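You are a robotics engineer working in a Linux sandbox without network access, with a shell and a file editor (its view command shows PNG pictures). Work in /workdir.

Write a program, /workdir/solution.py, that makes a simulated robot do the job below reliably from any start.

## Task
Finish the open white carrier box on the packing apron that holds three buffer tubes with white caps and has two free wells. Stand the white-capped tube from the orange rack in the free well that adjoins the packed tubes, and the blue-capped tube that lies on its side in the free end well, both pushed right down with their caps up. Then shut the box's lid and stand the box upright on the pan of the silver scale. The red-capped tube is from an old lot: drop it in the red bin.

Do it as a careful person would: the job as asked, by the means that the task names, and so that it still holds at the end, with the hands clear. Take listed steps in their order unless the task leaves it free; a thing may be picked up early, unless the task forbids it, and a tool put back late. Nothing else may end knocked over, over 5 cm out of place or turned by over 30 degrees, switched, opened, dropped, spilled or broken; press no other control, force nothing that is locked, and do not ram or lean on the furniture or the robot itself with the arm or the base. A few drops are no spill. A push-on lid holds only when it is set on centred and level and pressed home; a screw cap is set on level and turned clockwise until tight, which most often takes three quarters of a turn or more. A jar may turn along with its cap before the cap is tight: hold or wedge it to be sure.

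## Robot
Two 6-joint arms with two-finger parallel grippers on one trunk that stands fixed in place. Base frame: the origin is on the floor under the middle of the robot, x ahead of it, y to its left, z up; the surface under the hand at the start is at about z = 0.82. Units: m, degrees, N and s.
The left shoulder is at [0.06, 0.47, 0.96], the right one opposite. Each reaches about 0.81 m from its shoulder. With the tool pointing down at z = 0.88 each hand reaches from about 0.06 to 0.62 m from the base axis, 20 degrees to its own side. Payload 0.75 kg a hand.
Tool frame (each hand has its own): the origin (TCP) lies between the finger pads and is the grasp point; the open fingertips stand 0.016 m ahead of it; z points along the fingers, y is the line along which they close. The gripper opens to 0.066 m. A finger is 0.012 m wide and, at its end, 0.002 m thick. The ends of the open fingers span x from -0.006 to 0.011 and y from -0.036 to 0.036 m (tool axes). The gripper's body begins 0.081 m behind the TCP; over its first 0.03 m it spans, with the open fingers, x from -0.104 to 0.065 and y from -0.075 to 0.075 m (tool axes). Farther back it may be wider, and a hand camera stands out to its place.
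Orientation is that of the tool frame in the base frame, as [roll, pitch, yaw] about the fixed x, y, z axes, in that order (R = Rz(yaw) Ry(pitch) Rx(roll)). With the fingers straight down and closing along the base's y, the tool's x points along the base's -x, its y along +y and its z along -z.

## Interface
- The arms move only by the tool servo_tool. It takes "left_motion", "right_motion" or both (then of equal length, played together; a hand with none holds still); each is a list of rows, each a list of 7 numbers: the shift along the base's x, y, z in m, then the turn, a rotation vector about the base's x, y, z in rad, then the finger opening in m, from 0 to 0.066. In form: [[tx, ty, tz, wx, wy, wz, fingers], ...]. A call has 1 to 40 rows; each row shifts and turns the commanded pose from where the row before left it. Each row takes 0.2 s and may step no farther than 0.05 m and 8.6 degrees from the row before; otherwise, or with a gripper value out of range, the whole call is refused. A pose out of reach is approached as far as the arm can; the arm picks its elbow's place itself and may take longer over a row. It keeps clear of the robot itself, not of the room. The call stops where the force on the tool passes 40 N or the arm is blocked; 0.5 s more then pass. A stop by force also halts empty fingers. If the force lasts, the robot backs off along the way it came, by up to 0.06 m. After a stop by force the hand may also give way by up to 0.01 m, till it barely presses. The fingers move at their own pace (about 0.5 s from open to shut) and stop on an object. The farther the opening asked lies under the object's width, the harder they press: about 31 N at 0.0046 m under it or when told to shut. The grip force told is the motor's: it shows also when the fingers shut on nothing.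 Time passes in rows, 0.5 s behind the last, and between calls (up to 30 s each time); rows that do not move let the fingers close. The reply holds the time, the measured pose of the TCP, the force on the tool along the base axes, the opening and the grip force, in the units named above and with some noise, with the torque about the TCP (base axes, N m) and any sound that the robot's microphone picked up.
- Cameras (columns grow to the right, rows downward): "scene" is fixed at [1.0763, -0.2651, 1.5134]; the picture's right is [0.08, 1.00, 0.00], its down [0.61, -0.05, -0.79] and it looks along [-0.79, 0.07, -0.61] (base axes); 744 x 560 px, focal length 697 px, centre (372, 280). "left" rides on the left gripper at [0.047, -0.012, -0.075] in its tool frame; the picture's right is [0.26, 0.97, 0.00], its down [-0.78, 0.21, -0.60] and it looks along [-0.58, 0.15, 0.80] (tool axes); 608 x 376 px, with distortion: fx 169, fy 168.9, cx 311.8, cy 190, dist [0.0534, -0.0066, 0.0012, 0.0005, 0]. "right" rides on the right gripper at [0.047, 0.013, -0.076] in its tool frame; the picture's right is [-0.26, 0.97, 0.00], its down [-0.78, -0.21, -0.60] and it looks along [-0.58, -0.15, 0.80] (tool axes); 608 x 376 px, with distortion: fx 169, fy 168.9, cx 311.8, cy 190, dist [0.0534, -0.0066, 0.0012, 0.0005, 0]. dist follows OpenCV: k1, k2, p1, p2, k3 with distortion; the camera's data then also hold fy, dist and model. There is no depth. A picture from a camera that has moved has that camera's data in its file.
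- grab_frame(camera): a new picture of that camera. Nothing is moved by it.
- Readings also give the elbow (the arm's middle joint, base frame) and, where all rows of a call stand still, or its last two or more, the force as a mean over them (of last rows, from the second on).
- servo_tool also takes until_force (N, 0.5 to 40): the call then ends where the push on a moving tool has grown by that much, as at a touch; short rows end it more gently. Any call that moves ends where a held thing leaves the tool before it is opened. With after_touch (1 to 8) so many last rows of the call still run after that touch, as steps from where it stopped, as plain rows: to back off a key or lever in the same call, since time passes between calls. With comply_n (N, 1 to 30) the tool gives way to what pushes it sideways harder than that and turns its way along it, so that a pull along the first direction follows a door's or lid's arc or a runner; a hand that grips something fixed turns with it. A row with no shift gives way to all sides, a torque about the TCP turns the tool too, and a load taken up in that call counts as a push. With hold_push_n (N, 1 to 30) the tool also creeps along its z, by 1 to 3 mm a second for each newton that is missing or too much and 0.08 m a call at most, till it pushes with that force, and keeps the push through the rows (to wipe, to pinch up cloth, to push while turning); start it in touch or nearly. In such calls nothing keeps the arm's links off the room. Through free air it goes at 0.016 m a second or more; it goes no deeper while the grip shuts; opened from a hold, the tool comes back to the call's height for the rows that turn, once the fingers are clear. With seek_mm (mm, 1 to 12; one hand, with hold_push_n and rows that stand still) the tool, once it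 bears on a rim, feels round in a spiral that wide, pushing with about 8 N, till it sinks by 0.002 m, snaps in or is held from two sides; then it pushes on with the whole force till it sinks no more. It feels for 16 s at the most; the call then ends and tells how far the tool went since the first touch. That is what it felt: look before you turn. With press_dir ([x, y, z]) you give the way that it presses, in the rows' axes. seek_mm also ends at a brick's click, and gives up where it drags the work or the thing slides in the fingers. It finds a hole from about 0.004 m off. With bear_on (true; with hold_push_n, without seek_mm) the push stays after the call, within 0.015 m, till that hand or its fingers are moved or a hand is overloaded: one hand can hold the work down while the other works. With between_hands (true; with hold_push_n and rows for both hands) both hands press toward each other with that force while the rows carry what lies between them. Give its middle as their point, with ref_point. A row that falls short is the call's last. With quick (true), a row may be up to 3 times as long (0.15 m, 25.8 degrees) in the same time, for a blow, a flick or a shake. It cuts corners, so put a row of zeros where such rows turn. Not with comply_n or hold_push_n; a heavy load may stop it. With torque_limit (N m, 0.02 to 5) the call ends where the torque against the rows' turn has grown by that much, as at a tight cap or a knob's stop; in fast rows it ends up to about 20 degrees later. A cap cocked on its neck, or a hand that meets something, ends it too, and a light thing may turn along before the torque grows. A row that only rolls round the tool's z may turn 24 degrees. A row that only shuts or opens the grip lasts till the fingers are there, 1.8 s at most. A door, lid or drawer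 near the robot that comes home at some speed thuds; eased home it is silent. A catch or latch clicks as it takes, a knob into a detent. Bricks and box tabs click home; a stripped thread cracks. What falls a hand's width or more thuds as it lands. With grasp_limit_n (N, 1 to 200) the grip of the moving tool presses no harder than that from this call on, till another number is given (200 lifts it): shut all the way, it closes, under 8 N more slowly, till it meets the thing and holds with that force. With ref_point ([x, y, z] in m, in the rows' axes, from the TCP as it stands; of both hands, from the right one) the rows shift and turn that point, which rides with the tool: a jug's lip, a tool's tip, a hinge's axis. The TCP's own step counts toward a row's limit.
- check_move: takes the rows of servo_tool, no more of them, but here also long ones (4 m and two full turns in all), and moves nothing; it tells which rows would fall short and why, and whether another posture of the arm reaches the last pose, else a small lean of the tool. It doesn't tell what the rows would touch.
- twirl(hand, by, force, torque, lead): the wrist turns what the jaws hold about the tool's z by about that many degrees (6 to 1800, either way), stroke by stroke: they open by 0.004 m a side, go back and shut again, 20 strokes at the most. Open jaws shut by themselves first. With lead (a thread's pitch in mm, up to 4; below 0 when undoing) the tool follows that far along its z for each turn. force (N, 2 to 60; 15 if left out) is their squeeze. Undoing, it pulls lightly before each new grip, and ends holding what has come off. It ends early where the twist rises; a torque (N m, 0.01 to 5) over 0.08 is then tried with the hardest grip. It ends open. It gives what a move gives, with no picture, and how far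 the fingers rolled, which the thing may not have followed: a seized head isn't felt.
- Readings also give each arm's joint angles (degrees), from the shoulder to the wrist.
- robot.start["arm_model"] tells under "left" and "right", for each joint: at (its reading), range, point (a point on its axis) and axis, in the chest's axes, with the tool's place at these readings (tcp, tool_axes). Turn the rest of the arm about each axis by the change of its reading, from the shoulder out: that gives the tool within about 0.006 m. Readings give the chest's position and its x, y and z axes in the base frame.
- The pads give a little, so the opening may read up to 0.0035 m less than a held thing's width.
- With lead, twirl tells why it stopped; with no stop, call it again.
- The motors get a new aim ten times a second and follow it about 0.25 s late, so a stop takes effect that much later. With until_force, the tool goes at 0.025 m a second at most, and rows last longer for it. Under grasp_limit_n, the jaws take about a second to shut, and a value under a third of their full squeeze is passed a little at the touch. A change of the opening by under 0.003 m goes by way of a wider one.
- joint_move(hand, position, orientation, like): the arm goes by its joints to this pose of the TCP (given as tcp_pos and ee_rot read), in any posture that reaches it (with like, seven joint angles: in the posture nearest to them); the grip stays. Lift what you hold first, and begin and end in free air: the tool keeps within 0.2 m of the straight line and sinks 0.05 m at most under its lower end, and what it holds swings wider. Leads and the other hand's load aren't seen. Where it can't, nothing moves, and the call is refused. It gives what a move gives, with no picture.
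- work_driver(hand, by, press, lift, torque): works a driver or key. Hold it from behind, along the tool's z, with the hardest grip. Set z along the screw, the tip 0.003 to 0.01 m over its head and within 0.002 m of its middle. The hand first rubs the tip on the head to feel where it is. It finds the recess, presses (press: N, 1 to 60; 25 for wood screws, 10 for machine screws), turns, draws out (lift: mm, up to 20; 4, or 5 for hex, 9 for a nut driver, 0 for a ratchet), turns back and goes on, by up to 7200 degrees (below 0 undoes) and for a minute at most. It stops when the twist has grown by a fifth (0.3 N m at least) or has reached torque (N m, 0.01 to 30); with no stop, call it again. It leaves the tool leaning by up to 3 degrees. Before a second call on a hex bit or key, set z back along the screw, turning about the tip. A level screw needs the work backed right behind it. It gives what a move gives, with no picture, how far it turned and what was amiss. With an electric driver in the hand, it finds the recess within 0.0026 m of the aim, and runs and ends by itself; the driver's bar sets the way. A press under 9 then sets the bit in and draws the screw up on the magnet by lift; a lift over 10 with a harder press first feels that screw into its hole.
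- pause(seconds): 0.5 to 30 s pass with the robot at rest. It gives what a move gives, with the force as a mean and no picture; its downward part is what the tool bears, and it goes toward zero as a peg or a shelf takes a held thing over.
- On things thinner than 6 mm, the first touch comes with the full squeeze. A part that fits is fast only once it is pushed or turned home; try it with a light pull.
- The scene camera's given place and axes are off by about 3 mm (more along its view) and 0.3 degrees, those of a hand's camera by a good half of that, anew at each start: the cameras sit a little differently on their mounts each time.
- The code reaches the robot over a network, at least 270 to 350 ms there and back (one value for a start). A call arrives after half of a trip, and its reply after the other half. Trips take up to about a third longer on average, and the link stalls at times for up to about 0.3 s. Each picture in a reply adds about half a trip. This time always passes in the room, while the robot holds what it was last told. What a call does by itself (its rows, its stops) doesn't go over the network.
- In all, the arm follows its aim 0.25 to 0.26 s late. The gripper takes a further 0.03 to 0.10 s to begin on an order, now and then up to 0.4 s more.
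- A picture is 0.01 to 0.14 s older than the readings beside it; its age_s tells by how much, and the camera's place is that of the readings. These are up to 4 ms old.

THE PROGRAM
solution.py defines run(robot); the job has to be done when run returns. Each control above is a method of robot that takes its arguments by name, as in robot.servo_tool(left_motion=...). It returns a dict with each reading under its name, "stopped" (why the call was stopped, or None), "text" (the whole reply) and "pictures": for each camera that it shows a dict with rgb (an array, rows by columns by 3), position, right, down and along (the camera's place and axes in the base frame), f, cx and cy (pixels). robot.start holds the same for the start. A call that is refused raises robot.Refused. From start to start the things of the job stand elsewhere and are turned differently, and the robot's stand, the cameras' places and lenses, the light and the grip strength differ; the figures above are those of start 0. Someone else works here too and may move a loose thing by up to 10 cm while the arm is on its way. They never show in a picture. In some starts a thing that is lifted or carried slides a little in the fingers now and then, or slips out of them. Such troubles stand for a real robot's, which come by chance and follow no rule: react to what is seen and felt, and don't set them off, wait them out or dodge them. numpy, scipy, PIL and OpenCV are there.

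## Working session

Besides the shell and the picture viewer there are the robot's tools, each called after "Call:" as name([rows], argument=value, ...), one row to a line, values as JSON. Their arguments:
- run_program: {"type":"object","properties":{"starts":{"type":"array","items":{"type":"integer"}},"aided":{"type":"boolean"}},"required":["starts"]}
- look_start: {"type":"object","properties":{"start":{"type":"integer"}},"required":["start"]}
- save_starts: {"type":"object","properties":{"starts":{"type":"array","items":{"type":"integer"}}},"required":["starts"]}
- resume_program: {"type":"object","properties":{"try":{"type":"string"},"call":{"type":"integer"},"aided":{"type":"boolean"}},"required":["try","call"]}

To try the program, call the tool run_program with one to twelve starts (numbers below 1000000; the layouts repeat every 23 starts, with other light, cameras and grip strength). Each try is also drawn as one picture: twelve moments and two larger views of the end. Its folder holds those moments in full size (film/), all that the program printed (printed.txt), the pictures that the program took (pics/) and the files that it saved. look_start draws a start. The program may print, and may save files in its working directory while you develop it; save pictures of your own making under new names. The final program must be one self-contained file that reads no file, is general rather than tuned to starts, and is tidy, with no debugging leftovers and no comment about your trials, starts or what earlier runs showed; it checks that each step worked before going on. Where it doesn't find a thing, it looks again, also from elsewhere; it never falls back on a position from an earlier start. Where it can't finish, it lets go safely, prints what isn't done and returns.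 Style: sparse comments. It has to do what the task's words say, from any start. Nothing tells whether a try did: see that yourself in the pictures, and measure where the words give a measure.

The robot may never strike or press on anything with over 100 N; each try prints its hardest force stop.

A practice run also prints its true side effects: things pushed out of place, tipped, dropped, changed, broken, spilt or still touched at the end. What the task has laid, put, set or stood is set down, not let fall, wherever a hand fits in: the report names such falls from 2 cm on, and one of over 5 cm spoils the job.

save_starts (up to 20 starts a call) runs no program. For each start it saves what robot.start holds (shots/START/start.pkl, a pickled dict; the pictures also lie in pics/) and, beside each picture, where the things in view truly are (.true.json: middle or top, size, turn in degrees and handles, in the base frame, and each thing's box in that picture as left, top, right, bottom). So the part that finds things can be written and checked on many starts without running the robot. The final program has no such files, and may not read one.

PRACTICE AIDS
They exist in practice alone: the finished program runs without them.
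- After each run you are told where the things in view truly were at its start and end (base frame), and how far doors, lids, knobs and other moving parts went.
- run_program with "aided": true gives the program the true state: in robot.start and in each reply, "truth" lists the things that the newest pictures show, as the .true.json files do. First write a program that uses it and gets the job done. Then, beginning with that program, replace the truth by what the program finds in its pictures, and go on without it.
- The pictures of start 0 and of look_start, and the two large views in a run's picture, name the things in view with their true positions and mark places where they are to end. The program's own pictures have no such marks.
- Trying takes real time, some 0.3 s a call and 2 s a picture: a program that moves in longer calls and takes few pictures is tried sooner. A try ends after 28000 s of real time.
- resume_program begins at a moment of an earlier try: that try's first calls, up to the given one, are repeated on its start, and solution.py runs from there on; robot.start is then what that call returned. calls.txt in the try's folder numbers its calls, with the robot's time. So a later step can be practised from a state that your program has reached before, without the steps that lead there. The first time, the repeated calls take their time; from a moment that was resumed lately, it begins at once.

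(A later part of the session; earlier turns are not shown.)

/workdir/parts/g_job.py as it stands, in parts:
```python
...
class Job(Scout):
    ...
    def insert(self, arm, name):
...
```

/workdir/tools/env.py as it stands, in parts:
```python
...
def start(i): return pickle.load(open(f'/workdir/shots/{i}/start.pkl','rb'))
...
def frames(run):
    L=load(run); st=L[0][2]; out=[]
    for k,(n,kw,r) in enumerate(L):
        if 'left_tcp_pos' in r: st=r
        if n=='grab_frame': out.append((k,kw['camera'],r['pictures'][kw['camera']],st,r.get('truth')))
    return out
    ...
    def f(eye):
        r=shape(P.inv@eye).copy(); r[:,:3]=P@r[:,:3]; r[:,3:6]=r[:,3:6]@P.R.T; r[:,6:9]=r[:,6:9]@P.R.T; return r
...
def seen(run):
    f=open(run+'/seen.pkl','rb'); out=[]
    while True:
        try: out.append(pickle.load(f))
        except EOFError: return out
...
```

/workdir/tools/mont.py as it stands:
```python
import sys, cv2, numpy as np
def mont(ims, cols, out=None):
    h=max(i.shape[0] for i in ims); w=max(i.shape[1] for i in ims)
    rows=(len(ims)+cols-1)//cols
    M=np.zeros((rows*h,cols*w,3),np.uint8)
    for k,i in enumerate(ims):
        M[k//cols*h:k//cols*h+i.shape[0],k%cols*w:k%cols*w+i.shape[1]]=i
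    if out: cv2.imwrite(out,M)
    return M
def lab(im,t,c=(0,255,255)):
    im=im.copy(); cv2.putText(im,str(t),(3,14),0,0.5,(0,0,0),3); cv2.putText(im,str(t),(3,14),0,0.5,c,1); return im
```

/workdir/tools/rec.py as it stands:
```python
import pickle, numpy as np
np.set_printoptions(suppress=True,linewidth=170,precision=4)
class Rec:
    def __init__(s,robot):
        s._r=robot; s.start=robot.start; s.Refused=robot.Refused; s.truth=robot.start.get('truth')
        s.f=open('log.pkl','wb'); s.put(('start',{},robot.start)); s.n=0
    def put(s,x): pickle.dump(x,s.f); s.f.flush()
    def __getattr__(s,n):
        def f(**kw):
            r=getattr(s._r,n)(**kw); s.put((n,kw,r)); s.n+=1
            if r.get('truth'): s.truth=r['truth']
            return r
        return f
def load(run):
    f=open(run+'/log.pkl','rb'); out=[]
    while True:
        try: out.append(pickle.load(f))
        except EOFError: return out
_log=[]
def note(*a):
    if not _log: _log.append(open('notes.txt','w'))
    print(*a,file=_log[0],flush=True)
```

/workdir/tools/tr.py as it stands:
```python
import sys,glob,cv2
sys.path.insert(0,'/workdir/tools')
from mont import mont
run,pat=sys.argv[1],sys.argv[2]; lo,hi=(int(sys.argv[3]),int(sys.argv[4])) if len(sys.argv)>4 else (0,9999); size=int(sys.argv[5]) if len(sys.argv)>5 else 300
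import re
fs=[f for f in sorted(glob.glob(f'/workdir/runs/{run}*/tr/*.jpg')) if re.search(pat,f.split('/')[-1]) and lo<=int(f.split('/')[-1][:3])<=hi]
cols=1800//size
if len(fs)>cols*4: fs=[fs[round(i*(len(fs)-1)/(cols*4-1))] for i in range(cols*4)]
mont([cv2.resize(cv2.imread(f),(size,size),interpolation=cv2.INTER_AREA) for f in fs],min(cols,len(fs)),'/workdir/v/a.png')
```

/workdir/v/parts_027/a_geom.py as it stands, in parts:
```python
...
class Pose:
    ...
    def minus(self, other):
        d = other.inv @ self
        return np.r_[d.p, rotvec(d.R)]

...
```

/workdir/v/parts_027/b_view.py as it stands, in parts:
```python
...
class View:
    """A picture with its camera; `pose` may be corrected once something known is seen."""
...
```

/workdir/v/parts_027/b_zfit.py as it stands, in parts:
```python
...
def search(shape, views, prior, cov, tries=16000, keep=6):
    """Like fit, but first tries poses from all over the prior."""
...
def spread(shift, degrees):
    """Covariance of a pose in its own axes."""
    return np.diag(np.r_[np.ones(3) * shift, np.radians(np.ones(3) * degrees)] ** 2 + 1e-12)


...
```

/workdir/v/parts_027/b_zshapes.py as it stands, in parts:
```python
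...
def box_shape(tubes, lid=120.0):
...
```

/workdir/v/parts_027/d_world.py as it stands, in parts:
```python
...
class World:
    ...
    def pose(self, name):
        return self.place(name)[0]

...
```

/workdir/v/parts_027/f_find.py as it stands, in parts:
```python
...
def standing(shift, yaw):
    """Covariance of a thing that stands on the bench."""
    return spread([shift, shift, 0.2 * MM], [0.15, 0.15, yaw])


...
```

```bash
cd /workdir && python tools/tr.py 028_start64 box 92 120 450; cat tools/tracing.py | head -120
```

```text
# development only: appended to the program
import sys; sys.path.insert(0,'/workdir/tools')
from rec import Rec,note
from mont import lab
import os
_n=[0]
def fmt(d): return '[%s]'%' '.join('%.1f'%x for x in np.asarray(d)*np.r_[[1e3]*3,[57.3]*3][:len(d)])
def TRACE(rig,view,name,shape,found,least):
    k=getattr(rig.robot,'n',0); _n[0]+=1
    note('  see',k,view.camera[0],name.split('-')[0],'%.2f/%.2f'%(found.score,found.merit),'n%d'%found.seen,fmt(found.revision[2]),'wide' if np.ndim(found.loose) else '','' if found.merit>least else 'REJECT')
    import pickle
    with open('seen.pkl','ab') as f: pickle.dump((k,view.camera,name,found.merit,(view.pose.p,view.pose.R),(found.pose.p,found.pose.R),np.packbits(view.free)),f)
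    rows,at,_,_=in_picture(view,found.pose,shape(found.pose.inv@view.pose.p))
    if not len(at): return
    c=(at.min(0)+at.max(0))/2; half=(at.max(0)-at.min(0)).max()/2+14; size=360; s=size/(2*half)
    M=np.array([[s,0,size/2-s*c[0]],[0,s,size/2-s*c[1]]])
    im=cv2.warpAffine(np.ascontiguousarray(view.rgb[...,::-1]),M,(size,size),flags=cv2.INTER_CUBIC)
    for u in at: cv2.circle(im,tuple(np.round((M@[*u,1])*16).astype(int)),16,(0,160,0) if found.merit>least else (0,0,255),-1,cv2.LINE_AA,4)
    os.makedirs('tr',exist_ok=True)
    cv2.imwrite('tr/%03d_%03d_%s_%s.jpg'%(k,_n[0],view.camera[0],name.split('-')[0].replace(' ','')),lab(im,'%d %s %s %.2f'%(k,view.camera[0],name,found.merit)))
def tlist(T): return T['things'] if isinstance(T,dict) else T
def MISS(arm,miss): note('    miss',arm.side[0],fmt(miss),arm.rig.state['stopped'] or '')
def TRUTH(rig,name,near=None):
    T=[t for t in tlist(getattr(rig.robot,'truth',None) or []) if t['name'].startswith(name)]
    if near is not None and T: T=[min(T,key=lambda t:norm(np.array(t.get('centre',t.get('top')))-near))]
    return [(t.get('centre',t.get('top')),t.get('tilt',t.get('now')),t.get('yaw')) for t in T]
def PLAN(what,cost,choice): note('PLAN',what,'%.2f'%cost,[getattr(c,'side',None) or (np.round(c,2).tolist() if np.ndim(c)==0 and not isinstance(c,Pose) else ('h%.0f l%.0f'%(heading(c[:,2]),angle(c[:,2],-Z)) if np.ndim(c)==2 else '')) for c in choice])
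def STATE(job):
    b=job.world.pose('box').p
    return TRUTH(job,'carrier',b)+TRUTH(job,'box lid',b)
def STOP(arm): note('STOPPED',arm.side,arm.rig.robot.n,arm.rig.state['stopped'],arm.width,arm.value('ft_force'),arm.rig.state.get('heard'))
def ROUTE(arm,lift,spare,ends): note('    route',arm.side[0],lift,'%.3f'%spare,np.round(ends,3))
def HUNT(rig,view,name,fits):
    k=rig.robot.n; _n[0]+=1
    note('HUNT',k,view.camera[0],name,' | '.join('%.2f%s (%.3f %.3f %.0f)'%(f.merit,'c%.2f'%f.caps if hasattr(f,'caps') else '',*f.pose.p[:2],heading(f.pose.R[:,2 if name in CAPS else 0])) for f in fits[:4]))
    im=np.ascontiguousarray(view.rgb[...,::-1]); shape=rig.bare_shape(name)
    for f,c in list(zip(fits,((0,160,0),(255,0,0),(0,0,255))))[::-1]:
        for u in in_picture(view,f.pose,shape(f.pose.inv@view.pose.p))[1]: cv2.circle(im,tuple(np.round(u*16).astype(int)),8,c,-1,cv2.LINE_AA,4)
    os.makedirs('hunt',exist_ok=True)
    cv2.imwrite('hunt/%03d_%03d_%s_%s.jpg'%(k,_n[0],view.camera[0],name.split('-')[0].replace(' ','')),lab(im,'%d %s %s'%(k,name,' '.join('%.2f'%f.merit for f in fits[:3]))))
    with open('hunts.pkl','ab') as f: pickle.dump((k,view.camera,name,(view.pose.p,view.pose.R),np.packbits(view.free)),f)
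import pickle
RECORD=Rec
```

View /workdir/v/a.png

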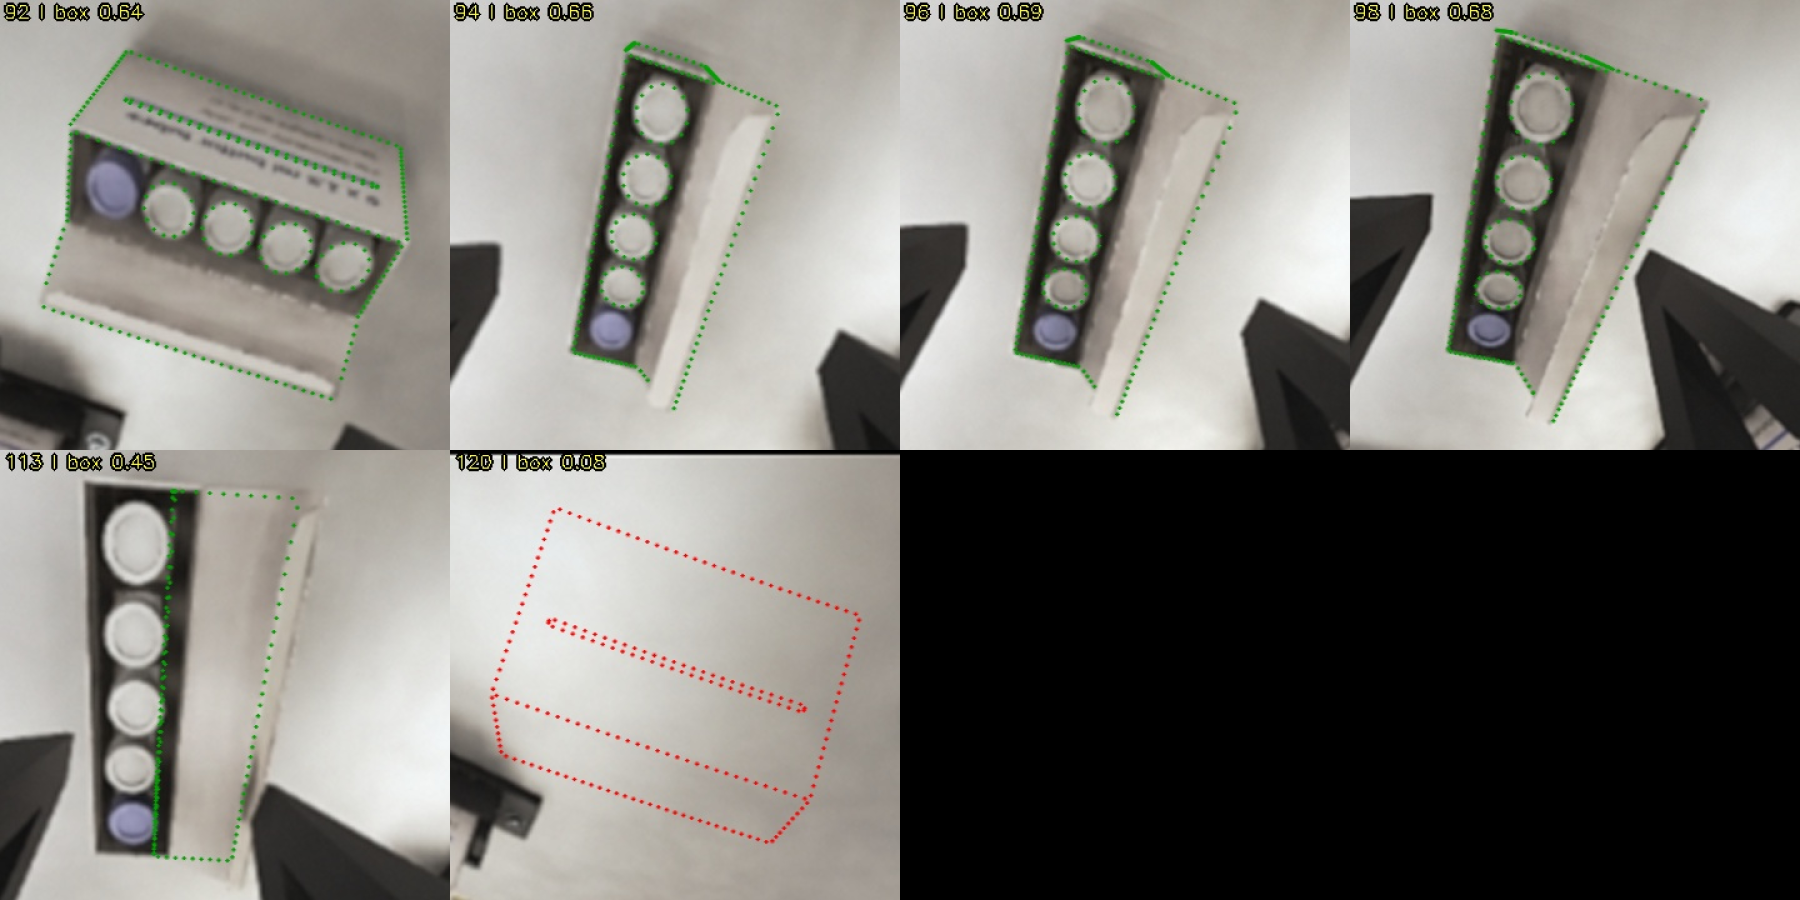

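```bash
cd /workdir && cat tools/rec.py; python - <<'E'
import pickle,numpy as np
def load(f):
    out=[]
    with open(f,'rb') as h:
        while True:
            try: out.append(pickle.load(h))
            except EOFError: return out
for run,lo,hi in (('028_start64',93,119),('028_start62',0,0)):
    L=load(f'runs/{run}/log.pkl')
    print(len(L),type(L[0]), L[0][:2] if isinstance(L[0],tuple) else list(L[0])[:10])
E
```

```text
import pickle, numpy as np
np.set_printoptions(suppress=True,linewidth=170,precision=4)
class Rec:
    def __init__(s,robot):
        s._r=robot; s.start=robot.start; s.Refused=robot.Refused; s.truth=robot.start.get('truth')
        s.f=open('log.pkl','wb'); s.put(('start',{},robot.start)); s.n=0
    def put(s,x): pickle.dump(x,s.f); s.f.flush()
    def __getattr__(s,n):
        def f(**kw):
            r=getattr(s._r,n)(**kw); s.put((n,kw,r)); s.n+=1
            if r.get('truth'): s.truth=r['truth']
            return r
        return f
def load(run):
    f=open(run+'/log.pkl','rb'); out=[]
    while True:
        try: out.append(pickle.load(f))
        except EOFError: return out
_log=[]
def note(*a):
    if not _log: _log.append(open('notes.txt','w'))
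    print(*a,file=_log[0],flush=True)
171 <class 'tuple'> ('start', {})
160 <class 'tuple'> ('start', {})
```

```bash
cd /workdir && cat > t10.py <<'E'
import sys,re; sys.path.insert(0,'tools')
from rec import load
import numpy as np
run=sys.argv[1]; L=load('runs/'+run)
notes=open(f'runs/{run}/notes.txt').read()
lo=int(re.search(r'STEP shut the lid (\d+)',notes).group(1)); side=re.search(r"get at the lid \S+ \['(\w+)",notes).group(1)
for i in range(lo,lo+28):
    n,kw,r=L[i]
    if n=='grab_frame':
        T=r.get('truth'); T=T['things'] if isinstance(T,dict) else T
        print(i,'pic',[(t.get('centre'),t.get('now'),t.get('yaw'),t.get('tilt')) for t in T if t['name'] in('box lid','carrier box') and t['centre'][0]<.5]); continue
    if side+'_motion' not in kw: continue
    rows=np.array(kw[side+'_motion'])
    print(i,len(rows),(rows[:,:3].sum(0)*1e3).round(1),'ask %.1f'%(rows[-1,6]*1e3),'w %.1f'%(r[side+'_grip_width']*1e3),'gf',r[side+'_grip_force'],np.array(r[side+'_tcp_pos']),r[side+'_ee_rot'],r[side+'_ft_force'],r['stopped'],r.get('heard'))
E
python t10.py 028_start64; python t10.py 028_start62
```

```text
92 pic [([0.42, 0.131, 0.883], 120.1, None, None), ([0.403, 0.13, 0.845], None, -87.0, 0)]
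93 17 [ 7.3 -3.  -7.8] ask 66.0 w 66.0 gf 0.0 [0.4152 0.1339 0.9329] [-179.9, -3.2, 92.5] [-4.6, 4.6, -0.3] None None
94 pic [([0.42, 0.131, 0.883], 120.1, None, None), ([0.403, 0.13, 0.845], None, -87.0, 0)]
95 6 [  0.7  -3.2 -25.3] ask 66.0 w 66.0 gf 0.2 [0.4163 0.1313 0.9058] [-179.4, -2.8, 92.5] [5.6, -5.2, 1.6] None None
96 pic [([0.42, 0.131, 0.883], 120.1, None, None), ([0.403, 0.13, 0.845], None, -87.0, 0)]
97 8 [ -0.2  -1.  -33.1] ask 60.0 w 60.1 gf 0.1 [0.4146 0.1288 0.8742] [-179.5, -2.6, 91.9] [-6.3, 5.1, -0.8] None None
98 pic [([0.42, 0.131, 0.883], 120.1, None, None), ([0.403, 0.13, 0.845], None, -87.0, 0)]
99 6 [-1.1  0.6  3.7] ask 51.3 w 50.9 gf 0.0 [0.4127 0.1302 0.8708] [-179.3, -2.8, 91.8] [10.3, -8.9, 0.1] None None
100 8 [-2.8 -0.2  1.7] ask 42.5 w 43.1 gf 0.0 [0.4099 0.1309 0.8697] [-178.9, -3.2, 91.8] [1.1, -1.9, -3.4] None None
101 9 [-2.1 -0.2  1.7] ask 33.8 w 34.1 gf 0.0 [0.4088 0.1306 0.8716] [-179.1, -2.9, 91.7] [12.4, -11.9, -1.0] None None
102 9 [-2.2 -0.3  5.4] ask 25.0 w 25.0 gf 0.0 [0.4068 0.1298 0.8774] [-179.5, -2.6, 91.8] [11.3, -10.9, -0.1] None None
103 8 [-2.3 -0.7  3.4] ask 25.0 w 25.0 gf 0.0 [0.4044 0.1289 0.8843] [169.3, -2.3, 92.0] [6.7, -7.9, -0.3] None None
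104 6 [-2.8 -0.4  1. ] ask 25.0 w 25.0 gf 0.1 [0.4017 0.1296 0.8862] [158.6, -2.2, 92.2] [1.4, -0.2, -3.1] None None
105 6 [-2.6 -1.5  1.1] ask 25.0 w 25.0 gf 0.1 [0.3995 0.128  0.8885] [147.1, -1.9, 93.1] [1.4, 0.8, -1.6] None None
106 8 [-7.5 -0.4  1.6] ask 25.0 w 25.0 gf 0.0 [0.3917 0.1272 0.8902] [147.0, -2.2, 92.7] [5.5, -9.0, -0.4] None None
107 7 [-5.8 -0.3 -0.3] ask 25.0 w 25.0 gf 0.1 [0.3849 0.1268 0.8886] [147.4, -2.4, 92.6] [0.8, -2.6, -2.0] None None
108 8 [ 0.9  0.3 -9.8] ask 25.0 w 25.0 gf 0.1 [0.3869 0.1278 0.8806] [147.2, -2.6, 92.5] [2.9, -4.7, 0.0] None None
109 7 [-0.4 -0.8 -6.8] ask 25.0 w 25.0 gf 0.1 [0.3856 0.1268 0.8732] [147.4, -2.4, 92.4] [-1.3, 1.4, -2.0] None None
110 10 [ 0.6  0.1 28.1] ask 25.0 w 25.0 gf 0.1 [0.3877 0.1264 0.9004] [147.0, -2.1, 92.8] [-0.9, 2.0, -2.8] None None
111 10 [19.3  4.5  4.3] ask 50.0 w 50.1 gf 0.0 [0.4066 0.1302 0.9066] [-179.6, -2.7, 92.0] [-8.0, 8.5, -1.6] None None
112 5 [-5.  -0.3  2.6] ask 40.0 w 40.1 gf 0.1 [0.4015 0.1297 0.9048] [-179.6, -2.6, 92.3] [6.8, -7.2, 0.7] None None
113 pic [([0.41, 0.14, 0.879], 146.0, None, None), ([0.39, 0.135, 0.845], None, -75.0, 0)]
114 7 [  3.8   7.2 -13.5] ask 0.0 w 0.0 gf 22.6 [0.4047 0.1372 0.8948] [179.7, -3.3, 103.7] [6.2, -6.7, 0.2] None None
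115 5 [ 0.  -0.6 -3.6] ask 0.0 w 0.0 gf 22.7 [0.4048 0.1378 0.8919] [179.3, -3.3, 103.6] [-1.8, 1.7, -1.1] None None
116 5 [ 0.4 -0.6  0.5] ask 0.0 w 0.0 gf 22.6 [0.4042 0.1367 0.8916] [179.6, -3.1, 103.7] [2.0, -2.2, -0.7] None None
117 10 [ -1.3   2.1 -21.9] ask 0.0 w 0.0 gf 22.7 [0.4046 0.1367 0.8802] [179.4, -2.9, 103.6] [0.6, -1.6, 5.1] None None
118 9 [ 1.5 -1.7 46.9] ask 0.0 w 0.0 gf 22.8 [0.4053 0.1374 0.9145] [179.5, -3.2, 103.7] [-6.2, 5.5, -4.2] None None
119 24 [-29.9  -7.4  18. ] ask 66.0 w 65.3 gf 0.1 [0.3776 0.1287 0.9378] [-174.5, 48.3, -167.0] [4.3, -8.0, 0.9] None None
90 pic [([0.418, 0.129, 0.883], 120.1, None, None), ([0.401, 0.129, 0.845], None, -90.0, 0)]
91 17 [ 7.1 -7.4 -0.7] ask 66.0 w 66.1 gf 0.0 [0.4151 0.1328 0.9332] [-178.2, -3.2, 90.7] [8.8, -8.2, 3.3] None None
92 pic [([0.418, 0.129, 0.883], 120.1, None, None), ([0.401, 0.129, 0.845], None, -90.0, 0)]
93 6 [ -0.7  -0.8 -24.9] ask 66.0 w 66.1 gf 0.1 [0.4135 0.1325 0.9102] [-178.2, -3.2, 90.6] [-12.6, 12.6, -4.4] None None
94 pic [([0.418, 0.129, 0.883], 120.1, None, None), ([0.401, 0.129, 0.845], None, -90.0, 0)]
95 9 [  1.2  -0.1 -35.9] ask 60.0 w 60.1 gf 0.1 [0.4154 0.132  0.8733] [-178.2, -3.2, 90.9] [9.3, -9.4, 2.9] None None
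96 pic [([0.418, 0.129, 0.883], 120.1, None, None), ([0.401, 0.129, 0.845], None, -90.0, 0)]
97 7 [-3.3 -0.   5.1] ask 51.3 w 51.0 gf 0.0 [0.4105 0.1337 0.8724] [-177.7, -3.6, 90.9] [-0.7, 0.7, -4.6] None None
98 7 [-2.1 -0.3  3.3] ask 42.5 w 42.7 gf 0.0 [0.4092 0.1333 0.8781] [-178.1, -3.1, 90.5] [5.2, -4.5, -1.9] None None
99 6 [-2.3  0.   1.2] ask 33.8 w 34.0 gf 0.1 [0.4074 0.1328 0.8784] [-178.1, -3.4, 90.9] [-1.6, 1.0, -3.9] None None
100 6 [-2.5 -0.1  1.4] ask 25.0 w 24.7 gf 0.1 [0.405  0.1336 0.8805] [-177.8, -3.4, 90.7] [6.4, -4.3, -0.3] None None
101 7 [-1.3  0.3  1.5] ask 25.0 w 24.7 gf 0.0 [0.4038 0.1332 0.8829] [170.7, -3.2, 91.4] [8.3, -9.9, 0.1] None None
102 7 [-1.5  0.2  0.9] ask 25.0 w 24.7 gf 0.1 [0.403  0.1332 0.8843] [159.2, -3.1, 91.8] [4.7, -5.9, -0.2] None None
103 7 [-1.4  0.2  1.4] ask 25.0 w 24.7 gf 0.0 [0.4016 0.1332 0.8865] [147.8, -2.5, 91.9] [2.9, -2.1, -3.3] None None
104 8 [-6.9  0.8  2.3] ask 25.0 w 24.7 gf 0.0 [0.3948 0.1344 0.8894] [147.9, -2.6, 92.0] [1.4, -1.7, -3.6] None None
105 8 [-5.9 -0.2 -0.2] ask 25.0 w 24.7 gf 0.1 [0.388  0.1351 0.8891] [147.9, -3.0, 92.1] [-2.0, 5.0, -5.2] None None
106 8 [  0.5  -0.3 -10.1] ask 25.0 w 25.1 gf 0.5 [0.3891 0.1338 0.882 ] [147.6, -2.8, 92.1] [3.4, -5.6, 2.3] None None
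107 8 [ 0.2 -0.2 -7.6] ask 25.0 w 25.2 gf 1.1 [0.391  0.1328 0.8794] [147.1, -2.5, 92.1] [2.2, -4.9, 5.9] None thud
108 8 [-0.8 -0.2 25.8] ask 25.0 w 25.1 gf 0.0 [0.3876 0.1344 0.8966] [147.9, -2.7, 92.1] [-3.0, 5.0, -4.4] None None
109 10 [15.8 -0.7  6.8] ask 50.0 w 50.2 gf 0.1 [0.4031 0.132  0.9038] [-177.7, -3.4, 90.6] [-6.4, 6.0, -2.6] None None
110 5 [-3.5  0.6  5.3] ask 40.0 w 40.2 gf 0.1 [0.4008 0.1337 0.906 ] [-178.0, -3.5, 90.7] [6.9, -5.2, 1.1] None None
111 pic [([0.398, 0.126, 0.871], -0.0, None, None), ([0.401, 0.126, 0.845], None, -90.0, 0)]
112 6 [ -0.5  -2.6 -12.7] ask 0.0 w 0.0 gf 24.2 [0.3981 0.1304 0.8952] [-178.1, -3.0, 91.1] [5.6, -6.6, 1.9] None None
113 5 [ 1.   0.5 -3.4] ask 0.0 w 0.0 gf 23.0 [0.4009 0.1315 0.8934] [-178.3, -2.8, 91.0] [6.7, -5.5, 1.0] None None
114 5 [-0.5 -0.6  0.3] ask 0.0 w 0.0 gf 23.2 [0.4001 0.1307 0.8931] [-178.3, -2.7, 90.9] [-0.7, 1.6, -2.7] None None
115 10 [ -1.4   2.2 -22.9] ask 0.0 w 0.0 gf 23.9 [0.4006 0.131  0.8883] [-178.7, -2.6, 90.9] [-2.1, 1.7, 12.4] None None
116 8 [ 1.4 -2.  48.4] ask 0.0 w 0.0 gf 23.5 [0.401  0.13   0.9174] [-178.5, -2.7, 91.0] [-2.4, 2.6, -3.4] None None
117 26 [-19.4   8.2  14. ] ask 66.0 w 66.2 gf 0.0 [0.3814 0.1381 0.9348] [-174.3, 47.3, -178.8] [0.1, -1.2, -1.4] None None
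```

```bash
cd /workdir && cp solution.py v/sol_028.py && python - <<'E'
import sys; sys.path.insert(0,'tools')
from rec import load
L=load('runs/028_start64')
calls=[L[i][1] for i in range(99,113)]
open('solution.py','w').write('''
CALLS=%r
def run(robot):
    print(robot.start['left_tcp_pos'])
    for i,kw in enumerate(CALLS):
        r=robot.servo_tool(**kw)
        p=robot.grab_frame(camera='left')
        T=p['truth']; T=T['things'] if isinstance(T,dict) else T
        print(99+i,r['left_tcp_pos'],r['left_grip_width'],[(t.get('centre'),t.get('now'),t.get('yaw'),t.get('tilt')) for t in T if t['name'] in('box lid','carrier box') and t['centre'][0]<.5])
'''%calls)
E
```

```text
(no output)
```

Call:
resume_program(try="028_start64", call=98, aided=true)

```text
start 64: the program ran to its end; ended at 325 s after 28 calls; force stops 0; side effects: none; picture: runs/029_start64/film.png
truly, at the start (base frame, m): packed small tube middle [0.636, -0.062, 0.846], turned -90.0 degrees; fourth well of the carrier box in dial pocket 3 top [0.4, 0.115, 0.822], turned -90.0 degrees; loose small tube middle [0.433, -0.023, 0.826], turned 0.0 degrees; last well of the carrier box in dial pocket 3 top [0.4, 0.1, 0.822], turned -90.0 degrees; box lid middle [0.417, 0.13, 0.883], turned to 120.0 degrees (shut 0.0, open 115.0); carrier box middle [0.4, 0.13, 0.845], turned -90.0 degrees; check scale pan top [0.368, -0.13, 0.838], turned -90.0 degrees; red-capped old-lot tube middle [0.53, -0.281, 0.83], turned -101.0 degrees; reject bin middle [0.366, -0.355, 0.855], turned 143.0 degrees; check scale tare button middle [0.292, -0.175, 0.839], slid to -0.0 (shut 0.0, open 0.002); check scale middle [0.35, -0.13, 0.829], turned -90.0 degrees; packed small tube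 middle [0.4, 0.13, 0.845], turned -16.0 degrees; packed small tube middle [0.4, 0.145, 0.845], turned -53.0 degrees; packed small tube middle [0.4, 0.16, 0.845], turned -90.0 degrees; box lid middle [0.567, 0.05, 0.889], turned to 120.0 degrees (shut 0.0, open 115.0); carrier box middle [0.55, 0.05, 0.851], turned -90.0 degrees
truly, at the end (base frame, m): fourth well of the carrier box in dial pocket 3 top [0.414, 0.117, 0.822], turned -90.0 degrees; last well of the carrier box in dial pocket 3 top [0.414, 0.102, 0.822], turned -90.0 degrees; box lid middle [0.412, 0.132, 0.875], turned to 19.6 degrees (shut 0.0, open 115.0); carrier box middle [0.414, 0.132, 0.845], turned -90.0 degrees; check scale pan top [0.368, -0.13, 0.838], turned -90.0 degrees; red-capped old-lot tube middle [0.53, -0.281, 0.83], turned -101.0 degrees; reject bin middle [0.366, -0.355, 0.855], turned 143.0 degrees; carrier box middle [0.55, 0.05, 0.851], turned -90.0 degrees; box lid middle [0.567, 0.05, 0.889], turned to 120.0 degrees (shut 0.0, open 115.0); check scale middle [0.35, -0.13, 0.829], turned -90.0 degrees; hex key middle [0.7, 0.21, 0.822], turned -100.0 degrees; check scale tare button middle [0.292, -0.176, 0.839], slid to -0.0 (shut 0.0, open 0.002); tube rack middle [0.644, -0.117, 0.831], turned -93.0 degrees; print button middle [0.513, -0.515, 0.9], slid to -0.0 (shut 0.0, open 0.004); marker pen middle [0.715, -0.115, 0.829], turned -84.0 degrees; label printer middle [0.551, -0.485, 0.857], turned -90.0 degrees
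truly, parts that move: box lid turns from 0 (shut) to 115 (open) degrees: 120 at the start, 120 to 120 on the way, 120 at the end; check scale tare button slides from 0 (shut) to 2 (open) mm: -0 at the start, -0 to -0 on the way, -0 at the end; box lid turns from 0 (shut) to 115 (open) degrees: 120 at the start, 120 to 120 on the way, 120 at the end; box lid turns from 0 (shut) to 115 (open) degrees: 120 at the start, 120 to 120.1 on the way, 120.1 at the end; print button slides from 0 (shut) to 4 (open) mm: -0 at the start, -0 to -0 on the way, -0 at the end; index button slides from 0 (shut) to 4 (open) mm: -0 at the start, -0 to -0 on the way, -0 at the end; reset button slides from 0 (shut) to 4 (open) mm: -0 at the start, -0 to -0 on the way, -0 at the end; emergency stop button slides from 0 (shut) to 7 (open) mm: 0 at the start, 0 to 0 on the way, 0 at the end
[0.4142, 0.1294, 0.8746]
99 [0.4135, 0.1301, 0.8724] 0.051 [([0.42, 0.133, 0.883], 120.2, None, None), ([0.403, 0.132, 0.845], None, -87.0, 0)]
100 [0.4098, 0.131, 0.8711] 0.043 [([0.42, 0.133, 0.883], 120.2, None, None), ([0.403, 0.132, 0.845], None, -87.0, 0)]
101 [0.4083, 0.131, 0.8718] 0.034 [([0.42, 0.133, 0.883], 118.6, None, None), ([0.403, 0.132, 0.845], None, -87.0, 0)]
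102 [0.4058, 0.1293, 0.878] 0.0253 [([0.414, 0.132, 0.886], 94.4, None, None), ([0.405, 0.131, 0.846], None, -88.0, 4)]
103 [0.4045, 0.1291, 0.8848] 0.0253 [([0.411, 0.133, 0.887], 91.7, None, None), ([0.408, 0.133, 0.847], None, -91.0, 11)]
104 [0.4017, 0.1292, 0.8854] 0.0253 [([0.408, 0.133, 0.887], 80.3, None, None), ([0.408, 0.133, 0.847], None, -91.0, 12)]
105 [0.3985, 0.1285, 0.8871] 0.0253 [([0.405, 0.133, 0.883], 54.0, None, None), ([0.408, 0.133, 0.847], None, -91.0, 10)]
106 [0.391, 0.1276, 0.8894] 0.0253 [([0.412, 0.133, 0.876], 23.6, None, None), ([0.413, 0.133, 0.845], None, -91.0, 0)]
107 [0.3859, 0.1274, 0.8896] 0.0253 [([0.412, 0.133, 0.876], 23.6, None, None), ([0.413, 0.133, 0.845], None, -91.0, 0)]
108 [0.3869, 0.1279, 0.88] 0.0253 [([0.412, 0.132, 0.876], 23.2, None, None), ([0.413, 0.132, 0.845], None, -90.0, 0)]
109 [0.386, 0.126, 0.874] 0.0253 [([0.412, 0.132, 0.875], 19.6, None, None), ([0.414, 0.132, 0.845], None, -90.0, 0)]
110 [0.3885, 0.1255, 0.9021] 0.0253 [([0.412, 0.132, 0.875], 19.6, None, None), ([0.414, 0.132, 0.845], None, -90.0, 0)]
111 [0.4065, 0.1303, 0.9069] 0.0502 [([0.412, 0.132, 0.875], 19.6, None, None), ([0.414, 0.132, 0.845], None, -90.0, 0)]
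112 [0.4023, 0.1304, 0.9034] 0.0399 [([0.412, 0.132, 0.875], 19.6, None, None), ([0.414, 0.132, 0.845], None, -90.0, 0)]
```

```bash
cd /workdir && cat > t11.py <<'E'
import sys,re,glob; sys.path.insert(0,'tools')
from rec import load
import numpy as np
for d in sorted(sum([glob.glob('runs/%s*'%p) for p in sys.argv[1:]],[])):
    try:
        notes=open(d+'/notes.txt',errors='ignore').read()
        m=re.search(r'STEP shut the lid (\d+)',notes); lo=int(m.group(1))
        side,R=re.search(r"get at the lid \S+ \['(\w+)', '([^']*)'",notes[m.start():]).groups()
    except Exception as e: continue
    L=load(d)
    def st(r):
        T=r.get('truth'); T=T['things'] if isinstance(T,dict) else T
        b=[t for t in T if t['name']=='carrier box' and t['centre'][0]<.5][0]; l=[t for t in T if t['name']=='box lid' and t['centre'][0]<.5]
        return np.array([*np.array(b['centre'][:2])*1e3,b['yaw'],l[0]['now'] if l else np.nan])
    i=[k for k in range(lo,len(L)) if L[k][0]=='servo_tool' and side+'_motion' in L[k][1] and abs(L[k][1][side+'_motion'][-1][6]-.06)<1e-6][0]
    j=[k for k in range(i+2,len(L)) if L[k][0]=='grab_frame'][0]
    a,b=st(L[i+1][2]),st(L[j][2])
    P=np.array([L[k][2][side+'_tcp_pos'] for k in [i]+list(range(i+2,i+13))])*1e3
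    print(d[5:].replace('_start','/'),side[0],R,'moved',(b-a)[:3].round(),'lid',b[3],'z',(P[1:,2]-P[0,2]+40).round().astype(int),'x',(P[[3,4,7],0]-a[0]).round().astype(int))
E
OMP_NUM_THREADS=1 python t11.py 020 021 022 023 024 025 026 028
```

```text
021/20 l h90 l12 moved [-4.  0.  0.] lid -0.0 z [42 44 45 47 51 54 55 56 58 49 48] x [ 6  3 -7]
021/25 l h-90 l12 moved [ 5. -1.  0.] lid -0.0 z [36 37 42 44 49 50 51 55 54 47 44] x [ 4  0 -9]
021/31 l h0 l0 moved [-4. -1.  0.] lid -0.0 z [38 37 44 47 52 56 59 62 61 56 51] x [ 4  2 -9]
021/33 l h0 l0 moved [-2. -2.  0.] lid -0.0 z [39 40 41 47 49 50 50 53 52 46 42] x [  2   0 -11]
021/36 l h0 l0 moved [ 0. -1.  0.] lid -0.0 z [39 46 48 49 50 50 49 52 51 43 42] x [ -1  -3 -12]
022/0 l h0 l0 moved [ 1. -1.  0.] lid -0.0 z [39 41 45 49 51 52 52 53 54 48 44] x [  3   0 -12]
022/28 l h0 l0 moved [ 4. -4.  0.] lid -0.0 z [38 39 44 47 51 53 55 57 56 49 48] x [ 4  0 -9]
022/53 l h0 l0 moved [ 2. -1.  0.] lid -0.0 z [39 41 43 46 49 48 48 51 50 42 40] x [  1   0 -11]
023/40 l h0 l0 moved [-1. -1.  0.] lid -0.0 z [40 37 45 45 49 52 54 56 55 50 46] x [ 3  1 -9]
023/41 l h0 l0 moved [ 1. -1.  0.] lid -0.0 z [38 45 47 48 52 54 54 58 58 51 47] x [ 6  3 -4]
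023/42 l h-90 l12 moved [ 0. -1.  0.] lid -0.0 z [44 45 49 49 53 56 58 60 60 55 51] x [ 4  3 -6]
023/44 l h0 l0 moved [ 1. -1.  0.] lid -0.0 z [35 35 44 44 49 50 53 54 56 49 44] x [7 5 0]
023/45 l h-90 l12 moved [ 2. -1.  0.] lid -0.0 z [38 43 45 47 49 54 57 59 59 54 50] x [ 5  2 -1]
023/46 l h0 l0 moved [-4.  1.  1.] lid -0.0 z [38 38 44 46 49 52 52 54 53 48 44] x [  2  -2 -13]
023/53 l h0 l0 moved [-1.  1.  1.] lid -0.0 z [39 42 44 45 47 47 47 47 48 41 39] x [  1  -1 -13]
024/47 l h0 l0 moved [2. 0. 1.] lid -0.0 z [41 42 45 47 51 52 54 57 55 49 46] x [ 3  2 -8]
025/46 l h0 l0 moved [13. -1. -3.] lid -0.0 z [37 36 39 44 50 51 51 53 53 48 44] x [  1  -1 -12]
025/47 l h0 l0 moved [ 1. -2.  0.] lid -0.0 z [41 44 44 47 51 52 54 58 58 50 47] x [ 5  4 -7]
026/49 l h0 l0 moved [-2. -1.  0.] lid -0.0 z [38 37 45 48 50 50 50 52 51 45 42] x [  2   0 -10]
026/50 l h0 l0 moved [18. -2. -6.] lid -0.0 z [39 39 37 41 51 55 56 59 60 52 50] x [ 5  2 -8]
026/51 l h0 l0 moved [ 2. -1.  0.] lid -0.0 z [36 37 42 45 49 51 53 57 55 48 46] x [  4   2 -10]
026/52 l h0 l0 moved [-3. -1.  0.] lid -0.0 z [39 39 42 45 51 53 55 57 58 51 47] x [ 4  1 -9]
026/54 l h0 l0 moved [ 1. -2.  0.] lid -0.0 z [38 41 45 45 52 54 58 60 60 52 50] x [ 4  2 -8]
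026/55 l h0 l0 moved [ 2. -1.  1.] lid -0.0 z [40 42 46 45 49 52 53 56 57 49 46] x [ 4  2 -5]
026/56 l h0 l0 moved [-3. -2.  0.] lid -0.0 z [36 39 44 46 48 50 49 50 52 45 42] x [  1  -1 -11]
026/57 l h0 l0 moved [11.  1. -1.] lid 19.1 z [36 34 43 46 52 52 57 58 58 48 42] x [  1  -2 -17]
026/58 l h0 l0 moved [-2.  1.  0.] lid -0.0 z [40 38 44 48 50 52 52 55 55 49 44] x [ 4  1 -7]
026/59 l h0 l0 moved [ 2. -2.  0.] lid -0.0 z [35 35 36 46 48 46 45 47 48 40 38] x [ -1  -2 -12]
028/51 l h0 l0 moved [ 0. -2.  0.] lid -0.0 z [40 39 46 45 50 53 55 57 58 51 47] x [  2   1 -11]
028/60 l h-90 l12 moved [-4.  0.  0.] lid -0.0 z [35 45 46 48 50 51 52 54 53 48 44] x [  1  -2 -18]
028/61 l h0 l0 moved [ 2. -3.  1.] lid -0.0 z [40 41 45 46 48 53 53 55 57 47 47] x [ 4  2 -6]
028/62 l h0 l0 moved [ 0. -3.  0.] lid -0.0 z [39 45 45 47 50 51 53 56 56 49 46] x [6 4 1]
028/63 l h0 l0 moved [ 0. -1.  0.] lid -0.0 z [37 37 44 46 51 54 53 55 55 48 44] x [ 4  2 -9]
028/64 l h0 l0 moved [-13.   5.  12.] lid 146.0 z [37 36 37 43 50 52 54 56 54 46 39] x [ 6  4 -4]
028/65 l h0 l0 moved [-1. -1.  0.] lid -0.0 z [39 45 46 47 52 54 56 58 60 50 48] x [ 4  2 -6]
028/66 l h0 l0 moved [-1. -2.  0.] lid -0.0 z [40 41 43 45 49 52 53 55 55 47 46] x [ 5  2 -8]
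```

```bash
cd /workdir && cat tools/env.py && cat > t12.py <<'E'
import sys,re,glob,pickle,time; sys.path.insert(0,'tools')
from env import *
from rec import load
import numpy as np
def loadall(f):
    out=[]
    with open(f,'rb') as h:
        while True:
            try: out.append(pickle.load(h))
            except EOFError: return out
LIDS=(0,20,60,95,120,145)
for d in sorted(sum([glob.glob('runs/%s*'%p) for p in sys.argv[1:]],[])):
    try:
        notes=open(d+'/notes.txt',errors='ignore').read()
        m=re.search(r'folded.*\n(?:.*\n)*?  see (\d+) (\w) box',notes); k=int(m.group(1))
        S=loadall(d+'/seen.pkl')
    except Exception as e: continue
    L=load(d)
    pre=[s for s in S if s[0]<k and s[2]=='box'][-1]; post=[s for s in S if s[0]==k and s[2]=='box'][0]
    side=post[1].split()[0]
    v=View(L[k][2]['pictures'][side]); v.pose=Pose(*post[4]); v.free=np.unpackbits(post[6]).reshape(v.free.shape)
    prior=Pose(*pre[5]); cov=standing(.006,5)+spread(.001,.6)
    t=time.time(); F=[search(box_shape(4,l),[v],prior,cov,12000,5) for l in LIDS]
    T=L[k][2]['truth']; T=T['things'] if isinstance(T,dict) else T
    l=[t_['now'] for t_ in T if t_['name']=='box lid' and t_['centre'][0]<.5]
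    b=int(np.argmax([f.merit for f in F]))
    print(d[5:].replace('_start','/'),l,np.round([f.merit for f in F],2),LIDS[b],(F[b].pose.minus(prior)*[1e3,1e3,1e3,57,57,57])[[0,1,5]].round(),'online %.2f'%post[3],'%.1fs'%(time.time()-t))
E
OMP_NUM_THREADS=1 python t12.py 023 025 026 028
```

```text
import sys,glob,pickle,json,time; sys.path.insert(0,'/workdir/tools')
from rec import load
from mont import mont,lab
for _f in sorted(glob.glob('/workdir/parts/*.py')): exec(compile(open(_f).read(),_f,'exec'))
def start(i): return pickle.load(open(f'/workdir/shots/{i}/start.pkl','rb'))
def readpose(s,h): return Pose(s[h+'_tcp_pos'],Rotation.from_euler('xyz',s[h+'_ee_rot'],degrees=True).as_matrix())
def frames(run):
    L=load(run); st=L[0][2]; out=[]
    for k,(n,kw,r) in enumerate(L):
        if 'left_tcp_pos' in r: st=r
        if n=='grab_frame': out.append((k,kw['camera'],r['pictures'][kw['camera']],st,r.get('truth')))
    return out
def bgr(v): return np.ascontiguousarray(v.rgb[...,::-1])
def overlay(v,items,k=4,pad=25,size=None):
    """items: (shape,pose,colour)"""
    pts=[(in_picture(v,p,s(p.inv@v.pose.p))[1],c) for s,p,c in items]
    allp=np.vstack([p for p,c in pts]+[np.zeros((0,2))])
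    if not len(allp): allp=np.array([[300,180.]])
    c=(allp.min(0)+allp.max(0))/2; half=(allp.max(0)-allp.min(0)).max()/2+pad
    size=size or 480; k=size/(2*half)
    M=np.array([[k,0,size/2-k*c[0]],[0,k,size/2-k*c[1]]])
    im=cv2.warpAffine(bgr(v),M,(size,size),flags=cv2.INTER_CUBIC)
    for p,col in pts:
        for u in p: cv2.circle(im,tuple(np.round((M@[*u,1])*16).astype(int)),20,col,-1,cv2.LINE_AA,4)
    return im
def tlist(T): return T['things'] if isinstance(T,dict) else T
def truebox(T):
    t=[t for t in tlist(T) if t['name']=='carrier box' and abs(t['foot_top_z'][0]-.826)>.002 and t['centre'][0]<.52][0]
    return flat(*t['centre'][:2],t['foot_top_z'][0],t['yaw']+90)
def rect(v,P,z,w,h,k=3000,grid=True):
    xs=(np.arange(int(w*k))+.5)/k-w/2; ys=(np.arange(int(h*k))+.5)/k-h/2
    g=np.stack(np.meshgrid(xs,-ys),-1); g=np.dstack([g,np.full(g.shape[:2],z)])
    px=v.project(P@g).astype(np.float32)
    im=cv2.remap(bgr(v),px,None,cv2.INTER_CUBIC)
    if grid:
      for i in range(-10,11):
        for j in range(-10,11):
            cv2.circle(im,(int((w/2+i*.01)*k),int((h/2+j*.01)*k)),1 if i and j else 2,(255,0,0),-1)
    return im
def moved(shape,P):
    def f(eye):
        r=shape(P.inv@eye).copy(); r[:,:3]=P@r[:,:3]; r[:,3:6]=r[:,3:6]@P.R.T; r[:,6:9]=r[:,6:9]@P.R.T; return r
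    return f
def world_shape(by):
    S=[moved(box_shape(),flat(.4,by,.82,0)),moved(box_shape(0),flat(.55,by-.08,.826,0)),moved(rack_shape,flat(.6453,by-.2448,.82,86)),moved(scale_shape,flat(.35,by-.26,.82,0))]
    return lambda eye: np.vstack([s(eye) for s in S])
def carried(cov,source,target):
    A=carrier(source,target); return A@cov@A.T
def seen(run):
    f=open(run+'/seen.pkl','rb'); out=[]
    while True:
        try: out.append(pickle.load(f))
        except EOFError: return out
def pics(run):
    L=load(run); P={}
    for k,(n,kw,r) in enumerate(L):
        for c,p in (r.get('pictures') or {}).items(): P[k,c+' camera']=p
    return P
def seen_views(run,pat,least=-9):
    P=pics(run)
    for k,cam,name,merit,vp,fp,free in seen(run):
        if pat in name and merit>least:
            ks=[j for j in range(k,max(k-4,-1),-1) if (j,cam) in P]
            if not ks: continue
            V=View(P[ks[0],cam]); V.pose=Pose(*vp); V.camera=cam; V.free=np.unpackbits(free)[:V.height*V.width].reshape(V.height,V.width)
            yield k,V,name,merit,Pose(*fp)
023/40 [-0.0] [0.46 0.51 0.33 0.23 0.23 0.24] 20 [-0. -2. -1.] online 0.52 3.3s
023/41 [-0.0] [0.67 0.59 0.31 0.25 0.23 0.24] 0 [ 2. -2. -0.] online 0.66 3.3s
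023/42 [-0.0] [0.58 0.51 0.3  0.22 0.22 0.22] 0 [-1. -1. -0.] online 0.57 2.9s
023/44 [-0.0] [0.62 0.42 0.32 0.23 0.23 0.23] 0 [ 1. -1.  0.] online 0.62 2.5s
023/45 [-0.0] [0.61 0.48 0.29 0.21 0.21 0.21] 0 [ 2. -1. -0.] online 0.61 2.4s
023/46 [-0.0, 87.7] [0.64 0.56 0.37 0.28 0.26 0.26] 0 [-3. -0.  0.] online 0.60 2.7s
023/53 [-0.0] [0.62 0.66 0.56 0.38 0.38 0.38] 20 [0. 0. 0.] online 0.57 2.9s
025/46 [-0.0] [0.5  0.45 0.29 0.25 0.24 0.26] 0 [14. -2. -3.] online 0.55 2.7s
025/47 [-0.0] [0.58 0.55 0.29 0.24 0.21 0.21] 0 [ 1. -3. -0.] online 0.44 2.5s
026/49 [-0.0] [0.65 0.41 0.32 0.23 0.23 0.23] 0 [-1. -1.  0.] online 0.63 2.4s
026/50 [-0.0] [0.56 0.47 0.26 0.28 0.28 0.28] 0 [18. -2. -6.] online 0.38 2.9s
026/51 [-0.0] [0.54 0.41 0.31 0.23 0.23 0.22] 0 [ 2. -2.  1.] online 0.49 2.8s
026/52 [-0.0] [0.68 0.54 0.39 0.28 0.25 0.25] 0 [-2. -2.  1.] online 0.67 2.9s
026/54 [-0.0] [0.54 0.61 0.36 0.29 0.27 0.26] 20 [ 1. -2. -0.] online 0.54 3.4s
026/55 [-0.0] [0.56 0.51 0.3  0.23 0.22 0.25] 0 [ 2. -1.  1.] online 0.54 2.4s
026/56 [-0.0] [0.74 0.56 0.4  0.28 0.27 0.27] 0 [-2. -2.  0.] online 0.58 2.3s
026/57 [19.1] [0.53 0.51 0.32 0.25 0.25 0.24] 0 [13. -0. -3.] online 0.43 2.5s
026/58 [-0.0] [0.47 0.49 0.36 0.24 0.25 0.25] 20 [-1. -2. -1.] online 0.51 2.7s
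026/59 [-0.0] [0.54 0.58 0.42 0.28 0.27 0.27] 20 [ 3. -2. -0.] online 0.67 2.9s
028/51 [-0.0] [0.54 0.56 0.33 0.23 0.2  0.2 ] 20 [ 0. -2. -0.] online 0.56 2.6s
028/60 [-0.0] [0.77 0.6  0.3  0.21 0.2  0.2 ] 0 [-3. -0.  0.] online 0.72 2.4s
028/61 [-0.0] [0.47 0.57 0.29 0.22 0.24 0.21] 20 [ 2. -2.  0.] online 0.52 2.7s
028/62 [-0.0] [0.65 0.59 0.33 0.25 0.26 0.25] 0 [-0. -3. -0.] online 0.50 3.3s
028/63 [-0.0] [0.66 0.66 0.37 0.27 0.26 0.26] 0 [-1. -2. -0.] online 0.65 2.7s
028/64 [146.0] [0.43 0.28 0.32 0.51 0.54 0.57] 145 [-13.   5.  12.] online 0.45 2.9s
028/65 [-0.0] [0.54 0.58 0.4  0.28 0.27 0.27] 20 [-0. -3. -1.] online 0.59 2.6s
028/66 [-0.0] [0.67 0.47 0.4  0.26 0.26 0.26] 0 [-0. -3.  1.] online 0.63 2.5s
```

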